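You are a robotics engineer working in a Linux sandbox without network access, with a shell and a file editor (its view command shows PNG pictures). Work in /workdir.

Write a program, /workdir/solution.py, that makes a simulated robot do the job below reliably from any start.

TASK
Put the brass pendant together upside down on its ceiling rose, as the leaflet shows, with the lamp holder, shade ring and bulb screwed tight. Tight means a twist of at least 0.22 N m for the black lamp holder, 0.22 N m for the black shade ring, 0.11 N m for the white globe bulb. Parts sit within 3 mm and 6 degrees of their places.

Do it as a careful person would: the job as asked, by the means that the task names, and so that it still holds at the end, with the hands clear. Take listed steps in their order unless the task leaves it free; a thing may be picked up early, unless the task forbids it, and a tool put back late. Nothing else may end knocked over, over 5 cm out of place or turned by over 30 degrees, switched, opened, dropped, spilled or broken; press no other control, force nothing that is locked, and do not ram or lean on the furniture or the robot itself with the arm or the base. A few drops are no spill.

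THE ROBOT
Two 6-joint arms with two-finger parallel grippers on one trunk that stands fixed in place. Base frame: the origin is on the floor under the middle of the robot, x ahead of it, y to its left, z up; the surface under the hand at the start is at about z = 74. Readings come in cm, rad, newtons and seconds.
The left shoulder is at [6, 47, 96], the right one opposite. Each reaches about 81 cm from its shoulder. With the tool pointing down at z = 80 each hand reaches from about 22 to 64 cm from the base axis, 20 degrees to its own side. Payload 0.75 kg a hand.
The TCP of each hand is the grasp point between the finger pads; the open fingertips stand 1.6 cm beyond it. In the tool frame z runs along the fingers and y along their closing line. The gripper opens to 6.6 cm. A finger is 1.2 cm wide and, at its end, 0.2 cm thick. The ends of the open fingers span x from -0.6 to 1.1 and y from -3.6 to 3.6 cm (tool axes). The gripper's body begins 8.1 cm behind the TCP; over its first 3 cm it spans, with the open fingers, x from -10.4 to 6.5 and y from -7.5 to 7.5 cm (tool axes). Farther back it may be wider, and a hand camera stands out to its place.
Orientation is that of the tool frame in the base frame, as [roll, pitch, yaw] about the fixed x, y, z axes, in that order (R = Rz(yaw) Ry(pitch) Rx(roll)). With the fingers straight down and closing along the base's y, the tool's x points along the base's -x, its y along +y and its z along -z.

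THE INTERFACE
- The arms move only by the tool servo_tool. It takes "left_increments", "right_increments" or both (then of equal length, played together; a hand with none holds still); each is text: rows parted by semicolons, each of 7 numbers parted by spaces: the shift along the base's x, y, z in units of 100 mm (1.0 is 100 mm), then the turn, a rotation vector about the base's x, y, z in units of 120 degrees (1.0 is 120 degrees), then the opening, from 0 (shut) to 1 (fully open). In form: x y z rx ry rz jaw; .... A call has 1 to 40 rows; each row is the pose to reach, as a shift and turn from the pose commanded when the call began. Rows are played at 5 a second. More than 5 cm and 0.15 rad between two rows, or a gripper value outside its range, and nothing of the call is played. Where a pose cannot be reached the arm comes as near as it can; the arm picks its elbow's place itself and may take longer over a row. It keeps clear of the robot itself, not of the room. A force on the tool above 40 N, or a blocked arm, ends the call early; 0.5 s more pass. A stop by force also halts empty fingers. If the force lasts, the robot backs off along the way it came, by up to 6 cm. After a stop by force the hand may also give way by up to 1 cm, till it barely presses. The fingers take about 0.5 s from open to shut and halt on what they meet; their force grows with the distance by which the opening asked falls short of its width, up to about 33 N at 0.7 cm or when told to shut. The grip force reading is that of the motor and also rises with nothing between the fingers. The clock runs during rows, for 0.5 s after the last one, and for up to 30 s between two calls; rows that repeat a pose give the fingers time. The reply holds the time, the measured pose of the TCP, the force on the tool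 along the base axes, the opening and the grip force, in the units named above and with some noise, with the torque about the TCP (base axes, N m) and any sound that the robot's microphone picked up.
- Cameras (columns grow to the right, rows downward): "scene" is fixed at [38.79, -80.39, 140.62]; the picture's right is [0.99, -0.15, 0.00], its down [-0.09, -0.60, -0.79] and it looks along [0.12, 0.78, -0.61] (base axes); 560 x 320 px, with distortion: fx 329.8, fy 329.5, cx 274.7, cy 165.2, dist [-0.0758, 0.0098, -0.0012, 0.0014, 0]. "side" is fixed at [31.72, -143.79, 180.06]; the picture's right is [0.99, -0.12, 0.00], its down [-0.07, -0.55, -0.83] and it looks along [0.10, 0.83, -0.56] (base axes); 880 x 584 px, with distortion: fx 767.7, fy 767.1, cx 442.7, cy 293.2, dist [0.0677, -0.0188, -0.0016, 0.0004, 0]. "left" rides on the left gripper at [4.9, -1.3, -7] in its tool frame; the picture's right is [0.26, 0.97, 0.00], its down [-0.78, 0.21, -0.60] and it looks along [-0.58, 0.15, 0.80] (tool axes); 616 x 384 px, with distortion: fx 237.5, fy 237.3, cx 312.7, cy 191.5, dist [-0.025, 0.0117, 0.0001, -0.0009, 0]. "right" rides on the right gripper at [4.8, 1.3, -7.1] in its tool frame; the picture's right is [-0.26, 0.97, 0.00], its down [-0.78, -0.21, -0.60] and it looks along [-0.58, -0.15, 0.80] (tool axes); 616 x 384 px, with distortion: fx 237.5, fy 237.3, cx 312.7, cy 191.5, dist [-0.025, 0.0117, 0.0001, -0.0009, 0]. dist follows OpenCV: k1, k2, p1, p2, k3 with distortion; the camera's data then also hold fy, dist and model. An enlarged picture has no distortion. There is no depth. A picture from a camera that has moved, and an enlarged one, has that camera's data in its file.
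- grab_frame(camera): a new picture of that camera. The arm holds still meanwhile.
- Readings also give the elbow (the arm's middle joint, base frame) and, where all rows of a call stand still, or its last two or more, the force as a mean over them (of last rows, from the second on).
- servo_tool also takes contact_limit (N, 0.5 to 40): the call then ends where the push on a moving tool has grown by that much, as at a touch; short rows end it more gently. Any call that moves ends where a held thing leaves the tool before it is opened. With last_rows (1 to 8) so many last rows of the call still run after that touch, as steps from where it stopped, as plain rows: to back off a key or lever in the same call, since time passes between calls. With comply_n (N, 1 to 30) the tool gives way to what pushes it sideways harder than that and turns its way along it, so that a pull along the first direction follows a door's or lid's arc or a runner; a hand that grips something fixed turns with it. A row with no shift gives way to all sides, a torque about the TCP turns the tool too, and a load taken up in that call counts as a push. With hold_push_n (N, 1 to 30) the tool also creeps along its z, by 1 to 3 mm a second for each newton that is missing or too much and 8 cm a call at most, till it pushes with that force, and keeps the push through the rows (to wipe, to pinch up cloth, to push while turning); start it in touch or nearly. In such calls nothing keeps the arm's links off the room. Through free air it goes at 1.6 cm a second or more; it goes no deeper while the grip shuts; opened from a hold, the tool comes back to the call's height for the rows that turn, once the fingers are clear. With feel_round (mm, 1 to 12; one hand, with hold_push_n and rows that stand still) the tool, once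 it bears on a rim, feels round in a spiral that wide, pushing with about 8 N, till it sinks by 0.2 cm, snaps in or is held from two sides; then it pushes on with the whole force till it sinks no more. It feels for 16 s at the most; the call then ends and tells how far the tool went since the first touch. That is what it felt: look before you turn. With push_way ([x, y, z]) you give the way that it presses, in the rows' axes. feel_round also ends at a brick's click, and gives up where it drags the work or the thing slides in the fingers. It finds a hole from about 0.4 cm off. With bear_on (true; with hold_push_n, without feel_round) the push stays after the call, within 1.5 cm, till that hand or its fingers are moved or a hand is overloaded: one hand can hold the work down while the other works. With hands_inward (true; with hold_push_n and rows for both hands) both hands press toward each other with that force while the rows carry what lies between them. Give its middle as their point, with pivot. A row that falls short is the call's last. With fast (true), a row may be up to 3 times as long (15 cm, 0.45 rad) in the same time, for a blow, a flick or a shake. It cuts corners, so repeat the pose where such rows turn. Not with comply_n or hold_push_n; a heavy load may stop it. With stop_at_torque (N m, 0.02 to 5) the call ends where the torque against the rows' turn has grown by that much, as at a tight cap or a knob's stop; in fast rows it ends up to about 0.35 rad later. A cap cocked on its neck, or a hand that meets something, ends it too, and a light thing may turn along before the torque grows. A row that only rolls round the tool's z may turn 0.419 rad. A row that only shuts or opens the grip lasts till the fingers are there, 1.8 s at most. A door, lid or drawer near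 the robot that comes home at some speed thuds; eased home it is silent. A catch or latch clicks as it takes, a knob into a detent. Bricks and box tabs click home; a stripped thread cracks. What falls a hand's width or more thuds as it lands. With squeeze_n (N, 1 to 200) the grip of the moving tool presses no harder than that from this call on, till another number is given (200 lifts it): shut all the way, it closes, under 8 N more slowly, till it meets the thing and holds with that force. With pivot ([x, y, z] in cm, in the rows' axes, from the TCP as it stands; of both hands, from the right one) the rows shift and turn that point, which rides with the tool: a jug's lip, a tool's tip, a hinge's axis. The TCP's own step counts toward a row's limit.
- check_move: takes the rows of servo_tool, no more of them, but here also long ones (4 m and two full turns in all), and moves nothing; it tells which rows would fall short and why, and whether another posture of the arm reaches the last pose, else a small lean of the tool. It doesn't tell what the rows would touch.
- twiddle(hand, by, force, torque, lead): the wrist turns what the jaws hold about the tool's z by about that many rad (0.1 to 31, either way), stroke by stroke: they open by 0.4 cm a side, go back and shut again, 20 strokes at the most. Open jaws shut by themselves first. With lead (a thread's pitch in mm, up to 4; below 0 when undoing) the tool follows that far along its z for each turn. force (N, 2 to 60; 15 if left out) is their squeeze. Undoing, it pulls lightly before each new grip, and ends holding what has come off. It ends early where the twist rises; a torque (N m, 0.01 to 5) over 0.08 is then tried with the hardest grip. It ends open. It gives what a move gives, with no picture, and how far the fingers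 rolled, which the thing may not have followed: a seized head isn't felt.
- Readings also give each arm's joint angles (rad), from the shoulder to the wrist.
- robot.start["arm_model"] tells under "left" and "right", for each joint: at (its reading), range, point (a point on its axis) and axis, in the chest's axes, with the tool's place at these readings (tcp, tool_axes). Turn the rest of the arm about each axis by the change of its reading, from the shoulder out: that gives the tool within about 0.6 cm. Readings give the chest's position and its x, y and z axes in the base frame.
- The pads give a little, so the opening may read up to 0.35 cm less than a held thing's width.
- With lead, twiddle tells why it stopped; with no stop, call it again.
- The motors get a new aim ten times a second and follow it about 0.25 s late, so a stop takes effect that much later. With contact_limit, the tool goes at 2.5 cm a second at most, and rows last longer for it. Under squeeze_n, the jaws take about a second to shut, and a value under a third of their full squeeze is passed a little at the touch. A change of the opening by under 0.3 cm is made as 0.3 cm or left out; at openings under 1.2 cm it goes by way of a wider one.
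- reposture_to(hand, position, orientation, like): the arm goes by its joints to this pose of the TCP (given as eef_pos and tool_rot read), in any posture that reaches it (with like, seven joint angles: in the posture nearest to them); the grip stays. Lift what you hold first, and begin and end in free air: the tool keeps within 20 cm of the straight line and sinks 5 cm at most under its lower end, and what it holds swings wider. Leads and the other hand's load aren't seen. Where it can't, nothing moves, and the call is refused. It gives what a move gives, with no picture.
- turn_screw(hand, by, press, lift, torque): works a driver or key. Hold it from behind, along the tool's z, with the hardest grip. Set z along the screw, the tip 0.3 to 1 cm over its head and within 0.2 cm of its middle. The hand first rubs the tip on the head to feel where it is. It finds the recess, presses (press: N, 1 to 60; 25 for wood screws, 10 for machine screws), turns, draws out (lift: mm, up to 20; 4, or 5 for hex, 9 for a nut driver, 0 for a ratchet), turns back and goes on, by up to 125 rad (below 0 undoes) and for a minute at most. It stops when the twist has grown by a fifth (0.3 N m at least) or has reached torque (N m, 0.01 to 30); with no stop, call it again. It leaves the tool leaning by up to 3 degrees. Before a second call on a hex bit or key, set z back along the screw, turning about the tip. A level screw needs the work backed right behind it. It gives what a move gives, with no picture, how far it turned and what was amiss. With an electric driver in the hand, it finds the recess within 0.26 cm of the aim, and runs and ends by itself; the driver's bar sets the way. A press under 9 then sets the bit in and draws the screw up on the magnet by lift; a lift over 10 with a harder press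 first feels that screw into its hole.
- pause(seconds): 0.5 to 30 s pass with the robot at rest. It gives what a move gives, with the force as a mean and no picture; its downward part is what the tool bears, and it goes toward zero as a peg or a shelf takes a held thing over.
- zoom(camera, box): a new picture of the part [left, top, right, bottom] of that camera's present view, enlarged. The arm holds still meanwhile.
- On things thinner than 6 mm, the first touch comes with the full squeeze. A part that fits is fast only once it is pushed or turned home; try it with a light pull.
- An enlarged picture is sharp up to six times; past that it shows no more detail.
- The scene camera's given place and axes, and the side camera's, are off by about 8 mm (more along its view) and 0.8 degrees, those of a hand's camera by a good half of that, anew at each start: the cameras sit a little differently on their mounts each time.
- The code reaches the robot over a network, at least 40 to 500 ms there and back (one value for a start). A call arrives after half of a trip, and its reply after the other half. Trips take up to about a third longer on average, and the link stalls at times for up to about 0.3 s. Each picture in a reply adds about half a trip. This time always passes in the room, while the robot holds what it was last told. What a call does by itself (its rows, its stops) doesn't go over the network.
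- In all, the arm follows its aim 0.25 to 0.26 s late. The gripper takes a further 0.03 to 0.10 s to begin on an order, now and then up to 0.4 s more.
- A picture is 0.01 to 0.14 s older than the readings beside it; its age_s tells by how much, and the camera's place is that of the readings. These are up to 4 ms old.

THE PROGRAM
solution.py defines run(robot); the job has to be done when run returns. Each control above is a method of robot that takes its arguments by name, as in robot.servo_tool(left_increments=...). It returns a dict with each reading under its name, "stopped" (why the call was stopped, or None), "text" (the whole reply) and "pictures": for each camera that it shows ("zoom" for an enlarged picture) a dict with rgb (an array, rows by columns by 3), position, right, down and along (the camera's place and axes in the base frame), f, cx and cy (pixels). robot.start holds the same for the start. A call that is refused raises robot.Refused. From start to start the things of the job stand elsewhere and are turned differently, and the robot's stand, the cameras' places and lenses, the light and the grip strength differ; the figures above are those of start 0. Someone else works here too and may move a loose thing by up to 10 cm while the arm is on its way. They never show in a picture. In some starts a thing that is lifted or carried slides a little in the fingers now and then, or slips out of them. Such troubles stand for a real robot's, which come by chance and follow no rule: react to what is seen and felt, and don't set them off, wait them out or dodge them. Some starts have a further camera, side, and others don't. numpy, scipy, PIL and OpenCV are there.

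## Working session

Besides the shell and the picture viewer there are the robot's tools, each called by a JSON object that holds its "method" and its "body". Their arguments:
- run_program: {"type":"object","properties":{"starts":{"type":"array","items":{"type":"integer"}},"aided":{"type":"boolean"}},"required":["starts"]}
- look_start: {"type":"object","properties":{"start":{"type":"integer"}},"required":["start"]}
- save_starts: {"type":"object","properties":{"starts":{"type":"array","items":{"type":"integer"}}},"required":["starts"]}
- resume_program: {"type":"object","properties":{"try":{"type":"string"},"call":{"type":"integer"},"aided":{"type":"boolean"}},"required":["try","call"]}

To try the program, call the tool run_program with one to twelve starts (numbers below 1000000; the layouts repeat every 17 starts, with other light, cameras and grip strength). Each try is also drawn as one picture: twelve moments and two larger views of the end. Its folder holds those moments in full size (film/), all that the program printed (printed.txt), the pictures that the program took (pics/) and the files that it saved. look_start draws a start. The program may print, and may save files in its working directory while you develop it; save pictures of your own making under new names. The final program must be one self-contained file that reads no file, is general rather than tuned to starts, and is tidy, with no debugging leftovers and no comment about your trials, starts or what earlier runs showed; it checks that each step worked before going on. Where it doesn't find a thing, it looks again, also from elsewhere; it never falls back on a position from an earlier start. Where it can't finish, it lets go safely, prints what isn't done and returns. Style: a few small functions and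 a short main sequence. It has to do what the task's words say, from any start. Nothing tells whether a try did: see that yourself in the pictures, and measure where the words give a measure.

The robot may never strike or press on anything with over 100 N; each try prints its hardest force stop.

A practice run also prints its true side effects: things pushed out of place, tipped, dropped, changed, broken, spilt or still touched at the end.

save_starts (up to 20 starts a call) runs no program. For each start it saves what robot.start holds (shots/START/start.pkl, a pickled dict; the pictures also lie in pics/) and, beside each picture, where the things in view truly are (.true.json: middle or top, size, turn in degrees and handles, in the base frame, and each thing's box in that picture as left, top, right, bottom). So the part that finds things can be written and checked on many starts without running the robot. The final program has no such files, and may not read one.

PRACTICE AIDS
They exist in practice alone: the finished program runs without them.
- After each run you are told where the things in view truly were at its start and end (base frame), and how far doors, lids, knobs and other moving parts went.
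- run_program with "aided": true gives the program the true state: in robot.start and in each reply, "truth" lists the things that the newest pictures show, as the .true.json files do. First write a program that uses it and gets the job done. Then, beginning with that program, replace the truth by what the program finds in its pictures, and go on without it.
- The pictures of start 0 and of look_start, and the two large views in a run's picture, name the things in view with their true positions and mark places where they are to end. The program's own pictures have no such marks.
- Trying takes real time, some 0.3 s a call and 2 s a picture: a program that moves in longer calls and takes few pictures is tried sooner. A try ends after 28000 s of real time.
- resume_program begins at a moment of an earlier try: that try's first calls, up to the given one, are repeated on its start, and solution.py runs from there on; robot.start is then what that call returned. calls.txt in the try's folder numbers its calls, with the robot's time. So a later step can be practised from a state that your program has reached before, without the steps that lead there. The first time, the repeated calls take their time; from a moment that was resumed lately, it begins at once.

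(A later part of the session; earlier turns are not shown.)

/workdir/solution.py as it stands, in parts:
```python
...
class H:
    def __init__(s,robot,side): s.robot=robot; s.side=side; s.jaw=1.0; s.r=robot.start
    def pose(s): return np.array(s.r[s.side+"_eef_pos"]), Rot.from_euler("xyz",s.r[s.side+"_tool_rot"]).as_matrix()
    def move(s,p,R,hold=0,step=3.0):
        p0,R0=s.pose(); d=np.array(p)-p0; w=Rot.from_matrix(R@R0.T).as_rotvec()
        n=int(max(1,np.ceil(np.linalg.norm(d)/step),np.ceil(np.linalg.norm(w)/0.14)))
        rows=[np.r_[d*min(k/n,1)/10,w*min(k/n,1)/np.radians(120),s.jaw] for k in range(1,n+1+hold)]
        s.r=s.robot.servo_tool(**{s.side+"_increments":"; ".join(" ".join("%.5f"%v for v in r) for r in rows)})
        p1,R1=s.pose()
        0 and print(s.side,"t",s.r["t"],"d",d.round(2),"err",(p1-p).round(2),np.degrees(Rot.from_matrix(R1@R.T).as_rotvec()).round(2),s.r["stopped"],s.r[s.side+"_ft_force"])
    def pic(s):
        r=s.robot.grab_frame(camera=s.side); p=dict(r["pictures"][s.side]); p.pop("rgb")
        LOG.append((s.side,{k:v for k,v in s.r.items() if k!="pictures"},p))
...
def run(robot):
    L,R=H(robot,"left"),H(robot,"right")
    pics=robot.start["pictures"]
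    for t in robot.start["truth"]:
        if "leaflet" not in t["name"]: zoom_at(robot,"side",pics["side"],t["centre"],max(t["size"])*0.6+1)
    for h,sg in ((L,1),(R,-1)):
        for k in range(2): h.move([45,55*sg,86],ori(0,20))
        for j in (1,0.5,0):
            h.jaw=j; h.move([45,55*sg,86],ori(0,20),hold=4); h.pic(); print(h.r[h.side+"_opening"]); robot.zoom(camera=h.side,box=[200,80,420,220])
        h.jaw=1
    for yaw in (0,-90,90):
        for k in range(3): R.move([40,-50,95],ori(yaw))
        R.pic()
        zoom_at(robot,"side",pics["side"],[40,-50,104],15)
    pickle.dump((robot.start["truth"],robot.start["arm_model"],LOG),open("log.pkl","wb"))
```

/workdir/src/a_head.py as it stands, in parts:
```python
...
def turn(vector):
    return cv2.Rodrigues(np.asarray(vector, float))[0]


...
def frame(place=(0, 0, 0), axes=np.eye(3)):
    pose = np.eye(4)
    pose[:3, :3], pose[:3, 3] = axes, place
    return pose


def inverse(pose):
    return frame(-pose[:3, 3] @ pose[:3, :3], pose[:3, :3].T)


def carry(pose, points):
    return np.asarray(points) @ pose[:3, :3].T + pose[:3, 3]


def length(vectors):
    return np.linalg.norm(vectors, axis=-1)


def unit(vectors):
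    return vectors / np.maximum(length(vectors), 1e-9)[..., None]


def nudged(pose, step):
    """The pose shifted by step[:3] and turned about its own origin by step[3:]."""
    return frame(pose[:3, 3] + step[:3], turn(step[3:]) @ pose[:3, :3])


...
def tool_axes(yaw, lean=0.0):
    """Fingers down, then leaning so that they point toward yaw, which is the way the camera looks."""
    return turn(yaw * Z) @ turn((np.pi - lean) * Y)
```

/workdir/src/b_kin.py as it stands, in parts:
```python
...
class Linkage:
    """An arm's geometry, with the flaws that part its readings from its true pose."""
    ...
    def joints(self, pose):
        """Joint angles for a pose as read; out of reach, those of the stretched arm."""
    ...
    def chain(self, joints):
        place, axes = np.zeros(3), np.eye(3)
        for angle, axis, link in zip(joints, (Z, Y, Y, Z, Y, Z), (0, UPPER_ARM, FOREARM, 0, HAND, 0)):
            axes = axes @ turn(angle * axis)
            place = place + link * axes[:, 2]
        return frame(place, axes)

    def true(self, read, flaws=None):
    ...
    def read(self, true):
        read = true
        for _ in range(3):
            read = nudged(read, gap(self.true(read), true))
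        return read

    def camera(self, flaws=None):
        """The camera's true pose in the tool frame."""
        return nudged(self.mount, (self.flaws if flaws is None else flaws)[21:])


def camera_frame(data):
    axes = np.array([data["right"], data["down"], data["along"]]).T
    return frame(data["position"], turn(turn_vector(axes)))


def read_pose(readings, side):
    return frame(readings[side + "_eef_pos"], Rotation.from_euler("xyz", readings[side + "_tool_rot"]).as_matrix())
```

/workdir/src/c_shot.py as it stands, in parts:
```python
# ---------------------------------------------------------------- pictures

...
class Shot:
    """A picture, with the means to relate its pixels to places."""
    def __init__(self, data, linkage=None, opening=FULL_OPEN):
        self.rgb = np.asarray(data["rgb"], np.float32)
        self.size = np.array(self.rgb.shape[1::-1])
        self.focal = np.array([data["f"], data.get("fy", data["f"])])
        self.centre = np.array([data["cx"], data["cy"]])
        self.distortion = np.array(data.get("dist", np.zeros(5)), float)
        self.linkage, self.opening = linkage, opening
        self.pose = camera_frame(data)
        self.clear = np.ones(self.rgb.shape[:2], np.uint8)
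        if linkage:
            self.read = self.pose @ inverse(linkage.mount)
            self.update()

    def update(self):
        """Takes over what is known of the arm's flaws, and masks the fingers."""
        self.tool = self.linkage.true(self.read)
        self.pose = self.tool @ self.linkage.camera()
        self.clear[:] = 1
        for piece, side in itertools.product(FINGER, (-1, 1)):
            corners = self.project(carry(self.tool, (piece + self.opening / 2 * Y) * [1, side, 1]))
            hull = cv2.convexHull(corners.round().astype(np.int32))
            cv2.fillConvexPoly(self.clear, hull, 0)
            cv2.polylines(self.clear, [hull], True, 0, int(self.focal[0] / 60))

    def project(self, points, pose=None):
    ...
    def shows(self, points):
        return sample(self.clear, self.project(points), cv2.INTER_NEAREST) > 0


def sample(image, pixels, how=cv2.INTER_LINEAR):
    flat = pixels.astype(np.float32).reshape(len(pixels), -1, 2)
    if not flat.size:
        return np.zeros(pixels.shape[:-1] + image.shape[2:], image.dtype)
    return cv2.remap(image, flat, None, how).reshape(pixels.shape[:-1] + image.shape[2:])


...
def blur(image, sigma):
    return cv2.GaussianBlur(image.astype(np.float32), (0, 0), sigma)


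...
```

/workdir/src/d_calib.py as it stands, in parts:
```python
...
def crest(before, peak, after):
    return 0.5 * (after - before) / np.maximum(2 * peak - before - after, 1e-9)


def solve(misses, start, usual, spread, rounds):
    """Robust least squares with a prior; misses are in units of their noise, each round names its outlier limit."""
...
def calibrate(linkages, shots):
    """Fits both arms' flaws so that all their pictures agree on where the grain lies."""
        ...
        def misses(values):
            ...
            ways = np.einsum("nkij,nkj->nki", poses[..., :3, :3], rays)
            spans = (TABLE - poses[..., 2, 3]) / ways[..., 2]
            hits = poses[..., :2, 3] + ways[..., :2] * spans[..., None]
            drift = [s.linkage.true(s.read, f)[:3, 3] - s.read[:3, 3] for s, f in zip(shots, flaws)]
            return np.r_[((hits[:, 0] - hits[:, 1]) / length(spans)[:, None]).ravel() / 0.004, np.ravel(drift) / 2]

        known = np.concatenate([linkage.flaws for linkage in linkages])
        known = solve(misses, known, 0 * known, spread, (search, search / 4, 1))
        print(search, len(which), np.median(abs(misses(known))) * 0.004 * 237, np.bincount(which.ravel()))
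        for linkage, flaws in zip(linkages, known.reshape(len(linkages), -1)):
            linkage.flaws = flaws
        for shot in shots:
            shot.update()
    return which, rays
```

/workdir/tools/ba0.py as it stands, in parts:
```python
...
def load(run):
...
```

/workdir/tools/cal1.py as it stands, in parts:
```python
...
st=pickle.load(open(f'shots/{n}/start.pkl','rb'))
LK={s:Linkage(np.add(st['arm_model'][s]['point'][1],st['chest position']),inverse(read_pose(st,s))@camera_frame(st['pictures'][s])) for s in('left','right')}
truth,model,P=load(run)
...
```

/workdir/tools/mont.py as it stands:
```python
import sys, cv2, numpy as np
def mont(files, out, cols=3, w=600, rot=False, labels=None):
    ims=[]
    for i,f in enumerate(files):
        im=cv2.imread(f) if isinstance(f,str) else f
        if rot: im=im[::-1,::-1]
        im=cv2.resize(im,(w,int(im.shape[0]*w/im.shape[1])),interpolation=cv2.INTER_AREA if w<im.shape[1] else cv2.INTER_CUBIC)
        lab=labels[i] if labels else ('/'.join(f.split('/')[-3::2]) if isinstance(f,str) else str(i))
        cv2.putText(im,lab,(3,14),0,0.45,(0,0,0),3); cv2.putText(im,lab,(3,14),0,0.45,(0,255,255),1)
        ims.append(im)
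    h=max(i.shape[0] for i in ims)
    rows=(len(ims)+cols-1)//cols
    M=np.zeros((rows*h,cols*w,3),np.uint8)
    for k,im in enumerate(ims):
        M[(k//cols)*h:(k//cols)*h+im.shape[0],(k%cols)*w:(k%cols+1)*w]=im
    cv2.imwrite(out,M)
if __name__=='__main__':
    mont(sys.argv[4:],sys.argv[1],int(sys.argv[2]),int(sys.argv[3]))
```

View /workdir/tmp/m.png

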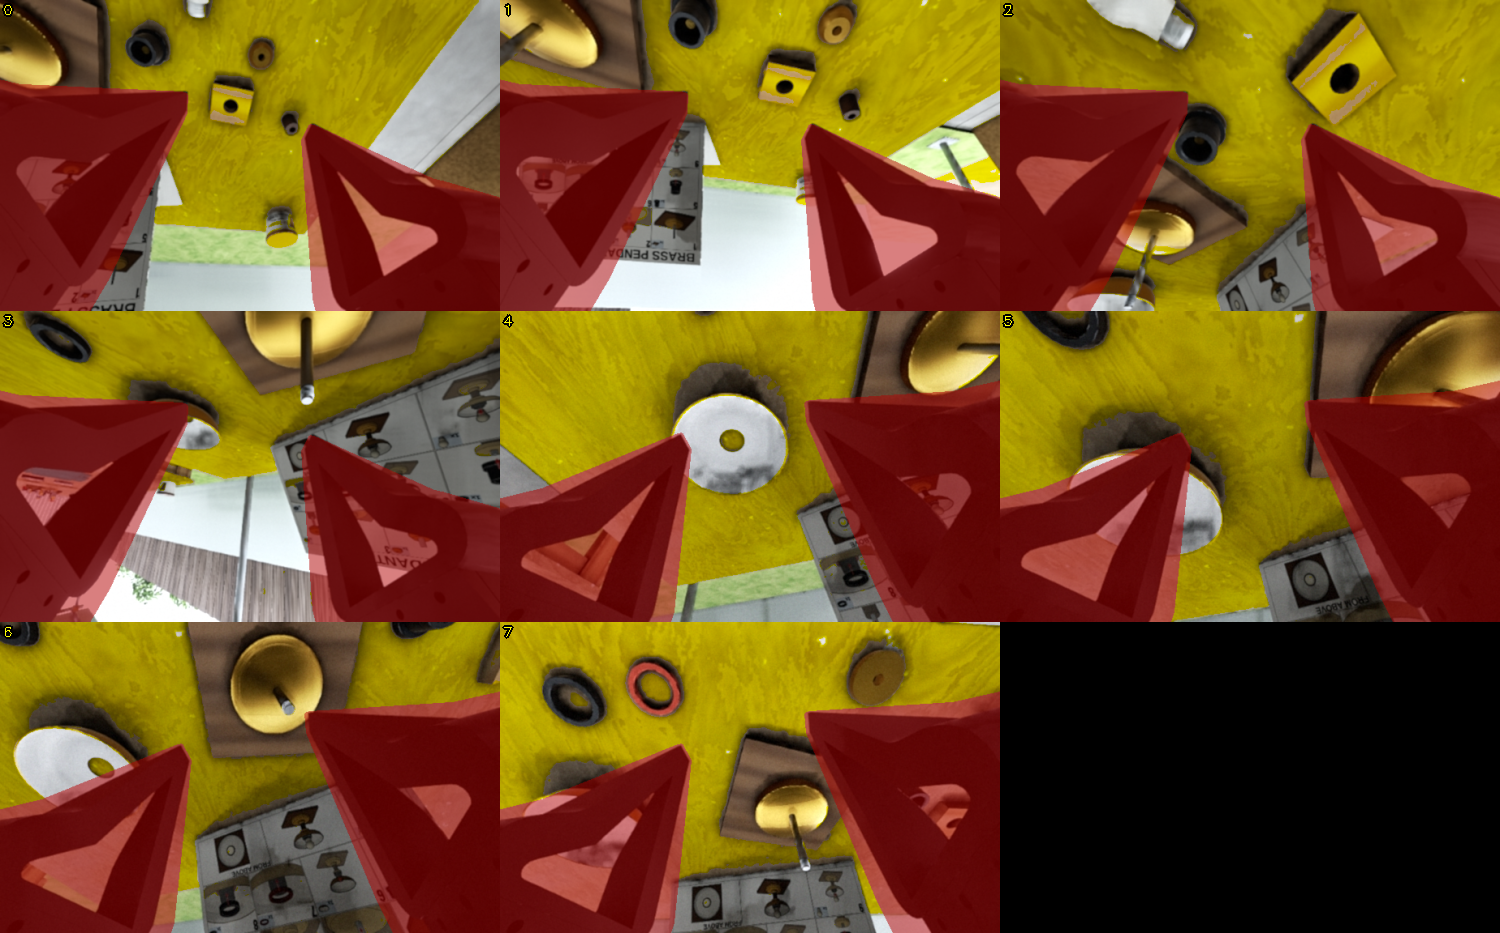

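```bash
cd /workdir; cat > src/e_edges.py <<'EOF'
# ---------------------------------------------------------------- shapes, and fitting their edges to pictures

class Shape:
    """Turned bodies on one axis, each a closed (radius, height) outline, with their crisp circles and straight edges."""

    CELL = 0.02

    def __init__(self, bodies=(), circles=(), lines=()):
        self.bodies = [np.array(body, float) for body in bodies]
        self.circles = np.array(circles, float).reshape(-1, 2)
        self.lines = np.array(lines, float).reshape(-1, 2, 3)
        self.radius, self.height = np.vstack(self.bodies + [(0, 0)]).max(0)
        self.solid = np.zeros((int(self.height / self.CELL) + 3, int(self.radius / self.CELL) + 3), np.uint8)
        for body in self.bodies:
            cv2.fillPoly(self.solid, [(body / self.CELL).round().astype(np.int32)], 1)
        self.solid = cv2.erode(self.solid, np.ones((5, 5)))

    def plus(self, other, height):
        return Shape(self.bodies + [body + (0, height) for body in other.bodies],
                     np.vstack([self.circles, other.circles + (0, height)]), self.lines)

    def hides(self, points, eye):
        along = points[:, None] + unit(eye - points)[:, None] * np.r_[0.05:3:0.06, 3:20:0.1][:, None]
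        cells = np.dstack([length(along[..., :2]), along[..., 2]]) / self.CELL
        return sample(self.solid, cells, cv2.INTER_NEAREST).any(1)

    def edges(self, eye):
        """Points on the edges that show from eye, and the edges' directions there."""
        points, ways, lines = [], [], list(self.lines)
        for radius, height in self.circles:
            angles = np.linspace(0, 2 * np.pi, int(16 + 16 * min(radius, 5)), endpoint=False)
            points.append(np.c_[radius * np.cos(angles), radius * np.sin(angles), 0 * angles + height])
            ways.append(np.c_[-np.sin(angles), np.cos(angles), 0 * angles])
        for body in self.bodies:
            for (r0, z0), (r1, z1) in zip(body, body[1:]):
                grazing = (r0 + (eye[2] - z0) * (r1 - r0) / (z1 - z0)) / length(eye[:2]) if z1 > z0 + 0.12 else 1
                for side in (-1, 1) if abs(grazing) < 1 else ():
                    angle = np.arctan2(eye[1], eye[0]) + side * np.arccos(grazing)
                    lines.append(np.array([(r0, 0, z0), (r1, 0, z1)]) @ turn(angle * Z).T)
        for start, end in lines:
            count = int(np.clip(3 * length(np.cross(end - start, unit(eye - start))), 1, 24))
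            points.append(start + np.outer((np.arange(count) + 0.5) / count, end - start))
            ways.append(np.tile(unit(end - start), (count, 1)))
        points, ways = np.vstack(points), np.vstack(ways)
        seen = ~self.hides(points, eye)
        return points[seen], ways[seen]


def square(half, height):
    corners = [(half, half, height), (-half, half, height), (-half, -half, height), (half, -half, height)]
    return list(zip(corners, np.roll(corners, 1, 0)))


def hoop(inner, outer, height):
    return [(inner, 0), (outer, 0), (outer, height), (inner, height)]


GLOBE = 4.85  # height of the middle of the bulb's globe
SHAPES = {
    "rose": Shape([[(0, 0), (5.5, 0), (5.5, 1.5), (5.5, 3.0), (5.3, 3.5), (2, 3.9), (0.5, 3.9), (0.5, 11.9), (0.38, 12.1),
                    (0, 12.1)]], [(5.5, 1.5), (5.5, 3.0), (0.38, 12.1)], square(9.5, 1.5)),
    "collar": Shape([[(0.565, 0), (2, 0), (2, 0.9), (1.45, 1.6), (0.565, 1.6)]],
                    [(2, 0), (2, 0.9), (1.45, 1.6), (0.565, 1.6), (0.565, 0)]),
    "sleeve": Shape([hoop(0.58, 1.45, 4)], [(1.45, 0.05), (1.45, 3.95), (0.58, 3.9), (0.58, 0.1)]),
    "boss": Shape([[(0.565, 0), (1.45, 0), (2.7, 0.6), (2.7, 1.6), (0.565, 1.6)]],
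                  [(2.7, 0.6), (2.7, 1.6), (0.565, 1.6), (1.45, 0), (0.565, 0)]),
    "holder": Shape([[(0, 0), (2.5, 0), (2.5, 1.2), (1.95, 1.2), (1.95, 4.6), (1.52, 4.6), (1.38, 4.45), (1.38, 2), (0, 2)]],
                    [(2.5, 0.05), (2.5, 1.15), (1.95, 4.55), (1.38, 4.45)]),
    "shade": Shape([[(2.08, 0), (4.5, 0), (6.5, 1), (7.9, 2.6), (8.5, 4.3), (8.32, 4.3), (7.7, 2.7), (6.35, 1.2), (4.45, 0.2),
                     (2.08, 0.2)]], [(8.5, 4.3), (8.32, 4.3), (2.08, 0.2)]),
    "washer": Shape([hoop(2.08, 2.7, 0.8)], [(2.7, 0), (2.7, 0.8), (2.08, 0.72), (2.08, 0.08)]),
    "ring": Shape([hoop(1.99, 2.7, 1.2)], [(2.68, 0.04), (2.68, 1.16), (1.99, 1.12), (1.99, 0.08)]),
    "bulb": Shape([[(0, 0), (1.1, 0), (1.3, 0.4), (1.3, 1.7), (1.55, 1.7), (1.58, 2.5)]
                   + [(2.25 * np.cos(a), GLOBE + 2.25 * np.sin(a)) for a in np.linspace(-0.68, np.pi / 2, 20)]],
                  [(1.1, 0), (1.55, 1.7)]),
    "block": Shape([hoop(1.4, 3.5, 2)], [(1.4, 2)], square(3.5, 2)),
}


def fingertips(opening):
    near, far = np.array([0.75, 0, TIP]), np.array([-0.25, 0, TIP])
    lines = np.array([(near, far)] * 4 + [(near + 0.1 * Y, (1.55, 1.1, -0.9)), (far, (-1.3, 0, -0.6))] * 3)
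    return Shape(lines=[(lines + opening / 2 * Y) * [1, side, 1] for side in (-1, 1)])


class EdgeScan:
    """How sharply a picture changes across a shape's edges, to either side of where a pose puts them."""

    def __init__(self, shot, shape, pose, reach, covers=()):
        eye = shot.pose[:3, 3]
        local, ways = shape.edges(carry(inverse(pose), eye))
        points, ways = carry(pose, local), ways @ pose[:3, :3].T
        seen = shot.shows(points)
        for cover, place in covers:
            seen &= ~cover.hides(carry(inverse(place), points), carry(inverse(place), eye))
        self.share, self.reach = seen.mean(), reach
        points, ways = points[seen], ways[seen]
        self.pixels = shot.project(points)
        along = unit(shot.project(points + 0.01 * ways) - self.pixels)
        self.across = along[:, ::-1] * (1, -1)
        pull = np.array([((shot.project(points + 0.01 * axis) - self.pixels) * self.across).sum(1) * 100
                         for axis in (X, Y, Z)]).T
        self.slopes = np.c_[pull, np.cross(points - pose[:3, 3], pull)]
        line = self.pixels[:, None] + self.across[:, None] * np.arange(-reach - 1, reach + 2)[:, None]
        colours = np.mean([sample(shot.soft, line + k * along[:, None]) for k in (-3, -1.5, 0, 1.5, 3)], 0)
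        clear = sample(shot.clear, line, cv2.INTER_NEAREST)
        self.sharpness = length(colours[:, 2:] - colours[:, :-2]) * clear[:, 2:] * clear[:, :-2]

    def nearest(self, window):
        """Per point, how many pixels off the likeliest edge lies, and how far to trust it (0 to 1)."""
        s = self.sharpness
        peaks = np.where((s[:, 1:-1] >= s[:, :-2]) & (s[:, 1:-1] > s[:, 2:]), s[:, 1:-1], 0)
        best = (peaks * np.exp(-0.5 * (np.arange(1 - self.reach, self.reach) / window) ** 2)).argmax(1)
        rows = np.arange(len(s))
        offset = best + 1 - self.reach + crest(s[rows, best], s[rows, best + 1], s[rows, best + 2]).clip(-1, 1)
        return offset, clarity(peaks[rows, best])


def clarity(sharpness):
    return sharpness ** 2 / (sharpness ** 2 + 0.6 ** 2)


def coarse_step(scan, slack):
    """The step, within the slack, that lays the most edge points on edges."""
    moves, sizes, modes = np.linalg.svd(scan.slopes @ slack, full_matrices=False)
    sizes = sizes[:3] * abs(moves[:, :3]).max(0) + 1e-9
    ranges = [np.linspace(-1, 1, 2 * n + 1)[:, None] * span / size * mode * (n > 0)
              for size, mode, most in zip(sizes, modes, (20, 20, 4))
              for span in [min(2.5 * size, scan.reach)] for n in [min(int(span / 1.5), most)]]
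    trials = (ranges[0][:, None, None] + ranges[1][:, None] + ranges[2]).reshape(-1, 6)
    offsets = (trials @ (scan.slopes @ slack).T).round().astype(int) + scan.reach + 1
    worth = cv2.GaussianBlur(clarity(scan.sharpness / 2), (0, 1), max(1.0, scan.reach / 25))
    worth = np.pad(worth, ((0, 0), (1, 1)))[np.arange(len(worth)), offsets.clip(0, 2 * scan.reach + 2)]
    return slack @ trials[(worth.mean(1) * (1 - 0.01 * length(trials) ** 2)).argmax()]


def leeway(shift, tilt, axes=np.eye(3)):
    """How far a pose may be off along and about some axes."""
    return np.kron(np.eye(2), axes) * np.r_[np.broadcast_to(shift, 3), np.broadcast_to(tilt, 3)]


def fit(shots, shape, guess, slack, covers=()):
    """The pose near the guess that best explains the pictures' edges, and the share of edges that bear it out."""
    distance = length(shots[0].pose[:3, 3] - carry(guess, shape.height / 2 * Z))
    reach = int(np.clip(2.5 * np.linalg.norm(slack[:3], 2) * shots[0].focal[0] / distance, 12, 80))
    scan = EdgeScan(shots[0], shape, guess, reach, covers)
    if scan.share < 0.15:
        return guess, 0.0
    pose = nudged(guess, coarse_step(scan, slack))
    for window in (5, 3, 2, 1.5, 1.5):
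        scans = [EdgeScan(shot, shape, pose, 12, covers) for shot in shots]
        offset, trust = np.hstack([scan.nearest(window) for scan in scans])
        slopes = np.vstack([scan.slopes for scan in scans]) @ slack
        spent, step = np.linalg.pinv(slack) @ gap(guess, pose), np.zeros(6)
        for _ in range(4):
            weighted = slopes.T * trust / (1 + ((offset - slopes @ step) / (0.4 * window)) ** 2) / 4
            step = np.linalg.solve(weighted @ slopes + np.eye(6), weighted @ offset - spent)
        pose = nudged(pose, slack @ step)
    agree = trust * (abs(offset - slopes @ step) < 1.5)
    return pose, agree.sum() / (len(agree) + 5) * min(1.0, 2.5 * max(scan.share for scan in scans))


EOF
python3 - <<'EOF'
s=open('/workdir/src/c_shot.py').read()
s=s.replace("""        self.size = np""","""        self.soft = np.sqrt(blur(self.rgb, 0.7) + 6)
        self.size = np""")
s=s.replace("""        self.clear = np.ones(self.rgb.shape[:2], np.uint8)
""","""        self.clear = np.pad(np.ones(self.size[::-1] - 2, np.uint8), 1)
""").replace("self.clear[:] = 1","self.clear[1:-1, 1:-1] = 1")
s=s.replace("""    flat = pixels.astype(np.float32).reshape(len(pixels), -1, 2)
    if not flat.size:
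        return np.zeros(pixels.shape[:-1] + image.shape[2:], image.dtype)
""","""    if not pixels.size:
        return np.zeros(pixels.shape[:-1] + image.shape[2:], image.dtype)
    flat = pixels.astype(np.float32).reshape(len(pixels), -1, 2)
""")
open('/workdir/src/c_shot.py','w').write(s)
EOF
cat > tools/lib.py <<'EOF'
import sys,time,pickle,glob,json,os; sys.path.insert(0,'/workdir/tools')
from mont import mont
for _f in sorted(glob.glob('/workdir/src/[a-y]_*.py')): exec(compile(open(_f).read(),_f,'exec'))
np.set_printoptions(suppress=True,linewidth=200,precision=2)
def draw(shot,items,im=None,scale=1):
    if im is None: im=cv2.resize((255*(shot.rgb[...,::-1]/255)**0.7).astype(np.uint8),None,fx=scale,fy=scale,interpolation=cv2.INTER_CUBIC)
    for shape,pose,col in items:
        P=carry(pose,shape.edges(carry(inverse(pose),shot.pose[:3,3]))[0])
        for (u,v),ok in zip((shot.project(P)+.5)*scale-.5,shot.shows(P)):
            if abs(u)<5000 and abs(v)<5000: cv2.circle(im,(int(round(u*16)),int(round(v*16))),18,col if ok else (255,0,0),-1,cv2.LINE_AA,4)
    return im
def pic(f):
    d=json.load(open(f[:-4]+'.json')); d['rgb']=cv2.imread(f)[...,::-1]; return d
def linkages(n):
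    st=pickle.load(open(f'/workdir/shots/{n}/start.pkl','rb'))
    return {s:Linkage(np.add(st['arm_model'][s]['point'][1],st['chest position']),inverse(read_pose(st,s))@camera_frame(st['pictures'][s])) for s in('left','right')}
EOF
cat > tools/fing1.py <<'EOF'
exec(open('/workdir/tools/lib.py').read())
from scipy.optimize import least_squares
LK=linkages(0)
LK['left'].flaws[21:]=np.r_[-.15,.35,-.84,np.radians([.11,-.21,-.03])]; LK['right'].flaws[21:]=np.r_[-.33,.31,-.53,np.radians([-.36,-.56,-.06])]
ims=[];D=[]
for s,f,o in (('left',16,6.61),('left',20,3.29),('right',29,6.61),('right',33,3.29)):
    sh=Shot(pic(f'runs/005_start0/pics/{f:03d}_zoom.png'),LK[s],o); sh.clear[1:-1,1:-1]=1
    p,q=fit([sh],fingertips(o),sh.tool,leeway(.3,1e-4)); print(s,o,q,(inverse(sh.tool)@p)[:3,3])
    ims.append(draw(sh,[(fingertips(o),p,(0,255,0))]))
    g=cv2.resize(blur(sh.rgb.mean(2),1),None,fx=4,fy=4); C=np.vstack(cv2.findContours((g<90).astype(np.uint8),1,1)[0])[:,0]; C=(C+.5)/4-.5
    from scipy.spatial import cKDTree
    D.append((s,o,sh,cKDTree(C),C))
def res(v):
    out=[]
    for s,o,sh,T,C in D:
        d=v[:3] if s=='left' else v[3:6]
        near=np.array([.75,v[6],1.6]); far=np.array([v[7],v[6],1.6+v[12]])
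        for a,b in ((near,far),(near+[0,v[8],0],[v[9],v[10],-.9]),(far,[v[11],v[13],-.6])):
            for sg in(-1,1):
                P=(a+np.outer(np.linspace(.15,.85,8),np.array(b)-a)+o/2*Y)*[1,sg,1]+d
                uv=sh.project(carry(sh.tool,P)); n=unit(uv[-1]-uv[0])[::-1]*[1,-1]
                out.append((C[T.query(uv)[1]]-uv)@n)
    return np.r_[np.concatenate(out),v[6]*1e3]
r=least_squares(res,[0.1,0.05,0.15,0,0,0,0,-.25,.1,1.55,1.1,-1.3,0,0],loss='soft_l1',diff_step=None); print(r.x,r.fun.std())
mont(ims,'tmp/m.png',2,616)
EOF
python3 tools/fing1.py
```

```text
left 6.61 0.3077388997545414 [0.11 0.06 0.09]
left 3.29 0.30665679448591415 [0.12 0.06 0.05]
right 6.61 0.35808269460944253 [ 0.06  0.06 -0.13]
right 3.29 0.34551961118976277 [-0.04  0.07 -0.14]
[ 0.11  0.06  0.09  0.05  0.06 -0.11  0.   -0.21  0.21  1.29  1.15 -1.12 -0.02  0.26] 3.037906821703109
```

View /workdir/tmp/m.png

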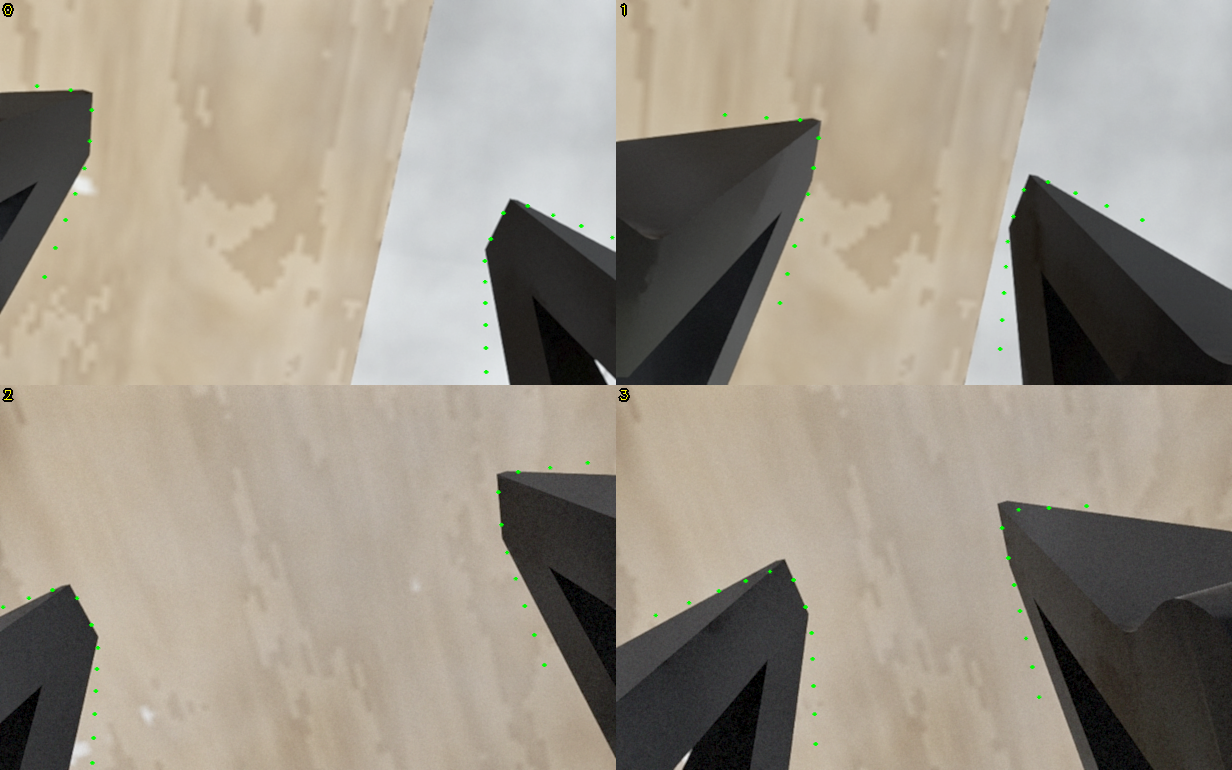

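```bash
cd /workdir; python3 - <<'EOF'
s=open('/workdir/src/e_edges.py').read()
a=s.index('def fingertips'); b=s.index('class EdgeScan')
s=s[:a]+'''def fingertips(opening):
    lines = np.array([[(0.75, 0, TIP), (-0.21, 0, TIP)], [(0.75, 0.21, TIP), (1.29, 1.15, -0.9)],
                      [(-0.21, 0, TIP), (-1.12, 0.26, -0.6)]])
    return Shape(lines=[(lines + opening / 2 * Y) * [1, side, 1] for side in (-1, 1)])


'''+s[b:]
s=s.replace("np.clip(3 * length(np.cross","np.clip(6 * length(np.cross")
open('/workdir/src/e_edges.py','w').write(s)
s=open('/workdir/tools/fing1.py').read().replace("g<90","g<115").replace("-.25,.1,1.55,1.1,-1.3,0,0]","-.21,.2,1.29,1.15,-1.12,0,.26]").replace("print(r.x,r.fun.std())","print(r.x.round(3).tolist(),r.fun.std(),r.fun[:-1].reshape(4,6,8).mean(2))")
open('/workdir/tools/fing1.py','w').write(s)
EOF
python3 tools/fing1.py
```

```text
left 6.61 0.8956740021705627 [0.11 0.07 0.1 ]
left 3.29 0.8994721579101851 [0.11 0.06 0.08]
right 6.61 0.8927489166357079 [ 0.05  0.06 -0.11]
right 3.29 0.8405547038866923 [ 0.05  0.06 -0.12]
[0.097, 0.066, 0.125, 0.034, 0.056, -0.07, -0.0, -0.223, 0.239, 1.284, 1.193, -1.072, -0.036, 0.238] 3.0711273944517306 [[-0.17 -0.26  0.32 -1.39  0.03  0.43]
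 [ 0.12 -0.14 -0.75 -0.28  0.06  0.31]
 [-0.03  0.21  9.75  0.4  -0.16 -0.29]
 [ 0.01  0.02  0.31  0.73  0.02 -0.49]]
```

```bash
cd /workdir; python3 - <<'EOF'
s=open('/workdir/src/d_calib.py').read()
s=s.replace("        print(search, len(which), np.median(abs(misses(known))) * 0.004 * 237, np.bincount(which.ravel()))\n","        note('calib', search, len(which), np.median(abs(misses(known))) * 0.004 * 237, np.bincount(which.ravel()))  #DEV\n").replace("    return which, rays\n","")
open('/workdir/src/d_calib.py','w').write(s)
EOF
cat > src/f_hand.py <<'EOF'
# ---------------------------------------------------------------- moving a hand

class Hand:
    def __init__(self, robot, side, readings):
        self.robot, self.side, self.readings = robot, side, readings
        self.sign = 1 if side == "left" else -1
        first = robot.start["pictures"][side]
        shoulder = np.add(robot.start["arm_model"][side]["point"][1], readings["chest position"])
        self.linkage = Linkage(shoulder, inverse(read_pose(readings, side)) @ camera_frame(first))
        self.first_shot = Shot(first, self.linkage)
        self.jaw = FULL_OPEN
        self.load, self.hold = None, None  # what it holds, and that thing's pose in the tool frame

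    @property
    def read(self):
        return read_pose(self.readings, self.side)

    @property
    def pose(self):
        return self.linkage.true(self.read)

    @property
    def opening(self):
        return self.readings[self.side + "_opening"]

    def bearing(self, place):
        return np.arctan2(*(place - self.linkage.shoulder)[1::-1])

    def play(self, steps, **options):
        rows = "; ".join(" ".join("%.5f" % value for value in (*step[:3] / 10, *step[3:] / np.radians(120),
                                                              self.jaw / FULL_OPEN)) for step in steps)
        reply = self.robot.servo_tool(**{self.side + "_increments": rows}, **options)
        self.readings.update(reply)
        return reply

    def follow(self, path, **options):
        """Plays poses as read, one a row; tells whether it got through without a stop."""
        for first in range(0, len(path), 20):
            start = path[first - 1] if first else self.read
            if self.play([gap(start, pose) for pose in path[first:first + 20]], **options)["stopped"]:
                return False
        return True

    def shift(self, step, pace=2.0, **options):
        step = np.r_[step, np.zeros(6 - len(step))]
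        rows = int(np.clip(np.ceil(max(length(step[:3]) / pace, length(step[3:]) / 0.12)), 1, 40))
        return self.play([step * (row + 1) / rows for row in range(rows)], **options)

    def go(self, goal, pace=2.0, **options):
        return not self.shift(gap(self.read, self.linkage.read(goal)), pace, **options)["stopped"]

    def settle(self, goal, within=0.06):
        """Goes to a pose and works off the sag and the friction."""
        self.go(goal)
        for _ in range(6):
            miss = gap(self.pose, goal)
            note('   settle', miss[:3], np.degrees(miss[3:]), v=2)  #DEV
            if length(miss[:3]) < within and length(miss[3:]) < within / 6:
                break
            self.shift(0.8 * miss)
        return length(gap(self.pose, goal)[:3])

    def arc(self, start, goal):
        """The poses as read through which the joints turn evenly from one pose to another."""
        start, goal = (self.linkage.joints(self.linkage.read(pose)) for pose in (start, goal))
        rows = 2
        while True:
            path = [frame(self.linkage.shoulder) @ self.linkage.chain(j) for j in np.linspace(start, goal, rows + 1)]
            steps = np.array([gap(*pair) for pair in zip(path, path[1:])])
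            excess = max(length(steps[:, :3]).max() / 3.0, length(steps[:, 3:]).max() / 0.13)
            if excess <= 1:
                return path[1:]
            rows = int(rows * excess) + 1

    def set_jaw(self, opening, **options):
        self.jaw = float(np.clip(opening, 0, FULL_OPEN))
        self.play([np.zeros(6)] * 3, **options)

    def shoot(self):
        return Shot(self.robot.grab_frame(camera=self.side)["pictures"][self.side], self.linkage, self.opening)

    def close_up(self, points):
        pixels = self.first_shot.project(points, self.pose @ self.linkage.camera())
        size = self.first_shot.size
        low = np.clip(pixels.min(0), 0, size - 40)
        high = np.clip(pixels.max(0), low + 40, size)
        reply = self.robot.zoom(camera=self.side, box=[int(value) for value in (*low, *high)])
        return Shot(reply["pictures"]["zoom"], self.linkage, self.opening)

    def sight_fingers(self):
        """Where the camera sits, as a flaw of its mount, going by the open fingertips."""
        shape = fingertips(self.opening)
        shot = self.close_up(carry(self.pose, drum(4.6, 0, 1.6) * [0.5, 1, 1]))
        shot.clear[1:-1, 1:-1] = 1
        pose, agreement = fit([shot], shape, shot.tool, leeway(0.3, 1e-5))
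        note('fingers', self.side, agreement, carry(inverse(pose), shot.tool[:3, 3]))  #DEV
        return self.linkage.flaws[21:24] + carry(inverse(pose), shot.tool[:3, 3]) if agreement > 0.6 else None


def drum(radius, low, high):
    """Points round the two ends of a cylinder."""
    return np.array([(radius * np.cos(a), radius * np.sin(a), z) for a in np.arange(12) * np.pi / 6 for z in (low, high)])


EOF
cat > src/dev.py <<'EOF'
# ================= DEV ONLY
import pickle, time
np.set_printoptions(suppress=True, linewidth=200, precision=2)
DEV = dict(calls=0, truth={}, fits=[], v=1, t=0, shots=[], log=open("log.txt", "w"))
SHORT = {"rose": "rose", "collar": "collar", "sleeve": "sleeve", "boss": "boss", "dome": "shade", "washer": "washer", "holder": "holder", "shade ring": "ring", "globe": "bulb", "block": "block", "leaflet": "leaflet"}
def note(*a, v=1):
    a = [round(float(x), 3) if isinstance(x, (float, np.floating)) else x for x in a]
    print("[%d %.0fs]" % (DEV["calls"], DEV["t"]), *a, file=DEV["log"], flush=True)
    if v < 1: print("[%d %.0fs]" % (DEV["calls"], DEV["t"]), *a)
def take_truth(r):
    for t in r.get("truth") or []:
        for k, n in SHORT.items():
            if k in t["name"]: DEV["truth"][n] = t
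def tr(*names):
    return " | ".join("%s %s yaw %s tilt %s" % (n, DEV["truth"][n]["centre"], DEV["truth"][n]["yaw"], DEV["truth"][n]["tilt"]) for n in names if n in DEV["truth"])
class Spy:
    def __init__(s, robot):
        s.r, s.start, s.Refused = robot, robot.start, robot.Refused
        take_truth(robot.start)
    def __getattr__(s, name):
        def call(**kw):
            r = getattr(s.r, name)(**kw)
            DEV["calls"] += 1; DEV["t"] = r.get("t", DEV["t"]); take_truth(r)
            side = kw.get("hand") or ("left" if "left_increments" in kw else "right")
            extra = [l for l in r["text"].split("\n") if not l.startswith(("t:", "left_", "right_", "chest", "left joints", "right joints", "taken")) and "it has an f" not in l]
            opts = {k: v for k, v in kw.items() if "increments" not in k}
            if name not in ("zoom", "grab_frame") and (extra or r["stopped"] or opts):
                note("  >", name, side, opts, "STOP:" + str(r["stopped"]) if r["stopped"] else "", extra or "", r.get(side + "_eef_pos"), "F", r.get(side + "_ft_force"), "M", r.get(side + "_moment"), "open", r.get(side + "_opening"), r.get(side + "_grasp_force"))
            return r
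        return call
_fit = fit
def draw(shot, items):
    im = (255 * (shot.rgb[..., ::-1] / 255) ** 0.7).astype(np.uint8).copy()
    for shape, pose, col in items:
        P = carry(pose, shape.edges(carry(inverse(pose), shot.pose[:3, 3]))[0])
        for (u, v), ok in zip(shot.project(P), shot.shows(P)):
            if abs(u) < 5000 and abs(v) < 5000: cv2.circle(im, (int(round(u * 16)), int(round(v * 16))), 20, col if ok else (255, 0, 0), -1, cv2.LINE_AA, 4)
    return im
def fit(shots, shape, guess, slack, covers=()):
    pose, q = _fit(shots, shape, guess, slack, covers)
    if not shots[0].distortion.any():
        name = next((n for n, s in SHAPES.items() if s is shape), "x")
        f = "fit_%04d_%s_%d.jpg" % (DEV["calls"], name, len(DEV["fits"]))
        im = draw(shots[0], [(shape, pose, (0, 255, 0))]); cv2.putText(im, "%.2f" % q, (5, 378), 0, 0.8, (0, 0, 255), 2)
        cv2.imwrite(f, im)
        DEV["fits"].append(dict(file=f, guess=guess, pose=pose, q=q, slack=slack, name=name, covers=[(next((n for n, s in SHAPES.items() if s is c), "x"), p) for c, p in covers],
                                shots=[dict(pose=s.pose, tool=getattr(s, "tool", None), opening=s.opening, f=s.focal[0], c=s.centre, sum=float(s.rgb.astype(float).sum())) for s in shots]))
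    return pose, q
def dev_end(**more):
    pickle.dump(dict(fits=DEV["fits"], truth=DEV["truth"], **more), open("dev.pkl", "wb"))
EOF
cat > tools/build.sh <<'EOF'
#!/bin/bash
# usage: build.sh [tail.py]   (no arg: final build, DEV lines stripped)
cd /workdir
if [ -z "$1" ]; then cat src/[a-z]_*.py | grep -v '#DEV' > solution.py; else cat src/[a-z]_*.py src/dev.py "$@" > solution.py; fi
python3 -m py_compile solution.py && wc -l solution.py
EOF
chmod +x tools/build.sh; mkdir -p exp; sed -i 's/^np.set_printoptions/note=lambda *a,**k: print(*a)\nnp.set_printoptions/' tools/lib.py
cat > exp/e1.py <<'EOF'
SURVEY = [(30, 10, 103, 0, 0), (44, 10, 96, -35, 20), (44, 16, 99, -130, 0), (52, 28, 98, 0, 0), (52, 36, 98, 140, 0), (42, 38, 87, 70, 0),
          (50, 38, 88, 0, 30), (42, 42, 87, -100, 0), (36, 32, 94, -60, -20), (27, 40, 103, 0, 0)]
def run(robot):
    robot = Spy(robot); readings = dict(robot.start)
    hands = [Hand(robot, s, readings) for s in ("left", "right")]
    shots = [h.first_shot for h in hands]
    def place(h, x, y, z, yaw, lean): return frame((x, y * h.sign, z), tool_axes(np.radians(yaw) * h.sign, np.radians(lean)))
    h = hands[1]; h.follow(h.arc(h.pose, place(h, *SURVEY[-1])))
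    for h in hands:
        for s in SURVEY:
            h.follow(h.arc(h.pose, place(h, *s))); h.play([np.zeros(6)] * 2)
            shots.append(h.shoot())
    t = time.time(); calibrate([h.linkage for h in hands], shots); note(time.time() - t)
    for h in hands:
        f = h.linkage.flaws
        note(h.side, 'off', np.degrees(f[:6]), 'gain%', f[6:12] * 100, 'sag', np.degrees(f[12:15]), 'base', f[15:18], np.degrees(f[18:21]), 'cam', f[21:24], np.degrees(f[24:]))
        h.sight_fingers()
    dev_end(flaws=[h.linkage.flaws for h in hands])
EOF
tools/build.sh exp/e1.py
```

```text
649 solution.py
```

{"method": "run_program", "body": {"starts": [0,8,10], "aided": true}}

```text
start 0: the program ran to its end; ended at 117 s after 63 calls; force stops 0; side effects: none; picture: runs/006_start0/film.png
truly, at the start (base frame, cm): pendant ceiling rose middle [49.1, -4.7, 80.0], turned -102.0 degrees; small brass collar middle [43.0, 29.5, 74.8], turned -169.0 degrees; walnut sleeve middle [53.5, 38.1, 76.0], turned 104.0 degrees; wide brass boss middle [30.4, 1.9, 74.8], turned -114.0 degrees; brass dome shade middle [54.3, -35.0, 76.1], turned -168.0 degrees; red heat washer middle [33.2, -22.5, 74.4], turned -59.0 degrees; black lamp holder middle [45.4, 12.5, 76.3], turned -36.0 degrees; black shade ring middle [35.1, -31.6, 74.6], turned -104.0 degrees; white globe bulb middle [36.1, 19.0, 76.0], turned 86.0 degrees; bulb block middle [52.0, 26.0, 75.0], turned -90.0 degrees
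truly, at the end (base frame, cm): pendant ceiling rose middle [49.1, -4.7, 80.0], turned -102.0 degrees; small brass collar middle [43.0, 29.5, 74.8], turned -169.0 degrees; walnut sleeve middle [53.5, 38.1, 76.0], turned 104.0 degrees; wide brass boss middle [30.4, 1.9, 74.8], turned -114.0 degrees; brass dome shade middle [54.3, -35.0, 76.1], turned -168.0 degrees; red heat washer middle [33.2, -22.5, 74.4], turned -59.0 degrees; black lamp holder middle [45.4, 12.5, 76.3], turned -36.0 degrees; black shade ring middle [35.1, -31.6, 74.6], turned -104.0 degrees; white globe bulb middle [36.1, 19.0, 76.0], turned 86.0 degrees; bulb block middle [52.0, 26.0, 75.0], turned -90.0 degrees

start 8: the program ran to its end; ended at 105 s after 63 calls; force stops 0; side effects: none; picture: runs/006_start8/film.png
truly, at the start (base frame, cm): pendant ceiling rose middle [36.7, 0.0, 80.0], turned 6.0 degrees; small brass collar middle [33.0, 36.9, 74.8], turned 74.0 degrees; walnut sleeve middle [54.6, -1.0, 76.0], turned 50.0 degrees; wide brass boss middle [24.0, 19.8, 74.8], turned -117.0 degrees; brass dome shade middle [41.7, -35.9, 76.1], turned 92.0 degrees; red heat washer middle [26.1, -17.1, 74.4], turned 106.0 degrees; black lamp holder middle [36.6, 21.3, 76.3], turned 153.0 degrees; black shade ring middle [27.6, -34.9, 74.6], turned -113.0 degrees; white globe bulb middle [57.7, 17.8, 76.0], turned 177.0 degrees; bulb block middle [50.3, 28.9, 75.0], turned -117.0 degrees; pendant leaflet middle [70.0, 4.9, 87.3], turned -89.0 degrees
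truly, at the end (base frame, cm): pendant ceiling rose middle [36.7, 0.0, 80.0], turned 6.0 degrees; small brass collar middle [33.0, 36.9, 74.8], turned 74.0 degrees; walnut sleeve middle [54.6, -1.0, 76.0], turned 50.0 degrees; wide brass boss middle [24.0, 19.8, 74.8], turned -117.0 degrees; brass dome shade middle [41.7, -35.9, 76.1], turned 92.0 degrees; red heat washer middle [26.1, -17.1, 74.4], turned 106.0 degrees; black lamp holder middle [36.6, 21.3, 76.3], turned 153.0 degrees; black shade ring middle [27.6, -34.9, 74.6], turned -113.0 degrees; white globe bulb middle [57.7, 17.8, 76.0], turned 177.0 degrees; bulb block middle [50.3, 28.9, 75.0], turned -117.0 degrees

start 10: the program ran to its end; ended at 109 s after 63 calls; force stops 0; side effects: none; picture: runs/006_start10/film.png
truly, at the start (base frame, cm): pendant ceiling rose middle [51.5, -1.8, 80.0], turned -76.0 degrees; small brass collar middle [53.8, 34.6, 74.8], turned -80.0 degrees; walnut sleeve middle [31.3, -8.2, 76.0], turned 168.0 degrees; wide brass boss middle [55.8, 15.8, 74.8], turned -137.0 degrees; brass dome shade middle [52.4, -25.8, 76.1], turned 109.0 degrees; red heat washer middle [34.8, -24.9, 74.4], turned -93.0 degrees; black lamp holder middle [34.1, 9.8, 76.3], turned -123.0 degrees; black shade ring middle [36.2, -32.7, 74.6], turned -97.0 degrees; white globe bulb middle [35.2, 19.7, 76.0], turned 40.0 degrees; bulb block middle [52.0, 26.0, 75.0], turned -90.0 degrees
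truly, at the end (base frame, cm): pendant ceiling rose middle [51.5, -1.8, 80.0], turned -76.0 degrees; small brass collar middle [53.8, 34.6, 74.8], turned -80.0 degrees; walnut sleeve middle [31.3, -8.2, 76.0], turned 168.0 degrees; wide brass boss middle [55.8, 15.8, 74.8], turned -137.0 degrees; brass dome shade middle [52.4, -25.8, 76.1], turned 109.0 degrees; red heat washer middle [34.8, -24.9, 74.4], turned -93.0 degrees; black lamp holder middle [34.1, 9.8, 76.3], turned -123.0 degrees; black shade ring middle [36.2, -32.7, 74.6], turned -97.0 degrees; white globe bulb middle [35.2, 19.7, 76.0], turned 40.0 degrees; bulb block middle [52.0, 26.0, 75.0], turned -90.0 degrees
```

```bash
cd /workdir; cat runs/006*/log.txt; ls runs/006_start0
```

```text
[61 98s] calib 44 2051 0.115 [264 214 262 144 190 262 265 202 157 225 278 276 180  47  98 121 210 160  63 117 230 137]
[61 98s] calib 12 2629 0.08 [306 304 343 178 244 305 315 226 195 250 329 311 296  77 180 167 252 192  83 188 295 222]
[61 98s] calib 4 2597 0.08 [293 316 325 168 255 310 329 239 188 266 335 302 283  90 169 151 237 181  92 163 272 230]
[61 98s] 24.232
[61 98s] left off [-0.79  0.26  0.01  3.66  0.23  0.13] gain% [-0.02  0.33 -0.02 -0.02 -0.06  0.01] sag [-0.05  0.03  0.38] base [-0.21 -0.49  0.18] [ 0.27 -0.27 -0.03] cam [-0.19  0.37 -0.67] [ 0.1  -0.2  -0.03]
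[62 98s] fingers left 0.895 [-0.07 -0.09 -0.26]
[62 98s] right off [-0.62  0.02  0.41  3.27  0.92 -0.78] gain% [ 0.04  0.24 -0.13 -0.23 -0.11 -0.  ] sag [ 0.09 -0.12 -0.13] base [ 0.65 -0.24 -0.22] [ 0.21 -0.48 -0.02] cam [-0.36  0.28 -0.46] [-0.38 -0.57 -0.06]
[63 98s] fingers right 0.889 [-0.01 -0.02  0.04]
[61 90s] calib 44 2698 0.112 [366 336 370  38 194 238 342 214 146 249 335 257 287  99 206 220 336 220 147 226 266 304]
[61 90s] calib 12 2776 0.091 [379 328 400  95 242 233 336 205 158 241 289 280 308   0 242 239 333 208 158 234 308 336]
[61 90s] calib 4 2735 0.086 [360 344 370  81 196 227 294 230 160 266 306 300 295   0 210 251 337 212 162 221 304 344]
[61 90s] 23.708
[61 90s] left off [ 0.22  0.11  0.16 -0.56  1.2  -2.11] gain% [-0.   -0.12  0.02 -0.29  0.01  0.  ] sag [ 0.13 -0.26  0.11] base [ 0.33 -0.07 -0.03] [-0.03 -0.37  0.01] cam [-0.47 -0.31  0.5 ] [ 0.48  0.43 -0.01]
[62 90s] fingers left 0.882 [-0.11 -0.02 -0.06]
[62 90s] right off [-0.46  0.58  0.47  1.32  0.23 -1.17] gain% [ 0.09 -0.01 -0.4   0.2  -0.17  0.  ] sag [-0.26  0.07  0.  ] base [ 0.28 -0.05 -0.05] [ 0.27 -0.46 -0.02] cam [-0.2   0.03  0.02] [-0.29 -0.18 -0.04]
[63 90s] fingers right 0.763 [-0.05 -0.05  0.05]
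[61 86s] calib 44 2658 0.108 [278 261 329 197 131 259 300 264 153 255 285 289 267 181 253 268 291 154 165 173 328 235]
[61 86s] calib 12 3177 0.09 [366 349 419 250 203 269 333 223 192 296 331 326 360 240 263 308 345 179 199 232 371 300]
[61 86s] calib 4 3176 0.088 [388 342 428 235 201 273 343 244 189 266 337 309 340 278 263 323 342 172 203 239 371 266]
[61 86s] 24.592
[61 86s] left off [ 0.04  0.08 -0.38 -0.72  0.66 -1.13] gain% [-0.15  0.68  0.23 -0.09  0.12  0.02] sag [-0.17  0.29  0.23] base [0.18 0.24 0.15] [-0.02  0.29  0.  ] cam [ 0.48  0.1  -0.1 ] [ 0.24 -0.22 -0.05]
[62 86s] fingers left 0.74 [-0.09 -0.04 -0.12]
[62 86s] right off [ 0.18 -0.68  0.77 -1.44  1.77 -1.9 ] gain% [ 0.3   0.17 -0.13 -0.33 -0.1  -0.01] sag [ 0.03 -0.07 -0.11] base [ 0.64  0.44 -0.12] [0.   0.12 0.01] cam [ 0.14 -0.24  0.38] [ 0.15 -0.13 -0.02]
[63 86s] fingers right 0.865 [-0.1  -0.04  0.06]
calls.txt
dev.pkl
film
film.png
fit_0062_x_0.jpg
fit_0063_x_1.jpg
log.txt
pics
printed.txt
solution.py
```

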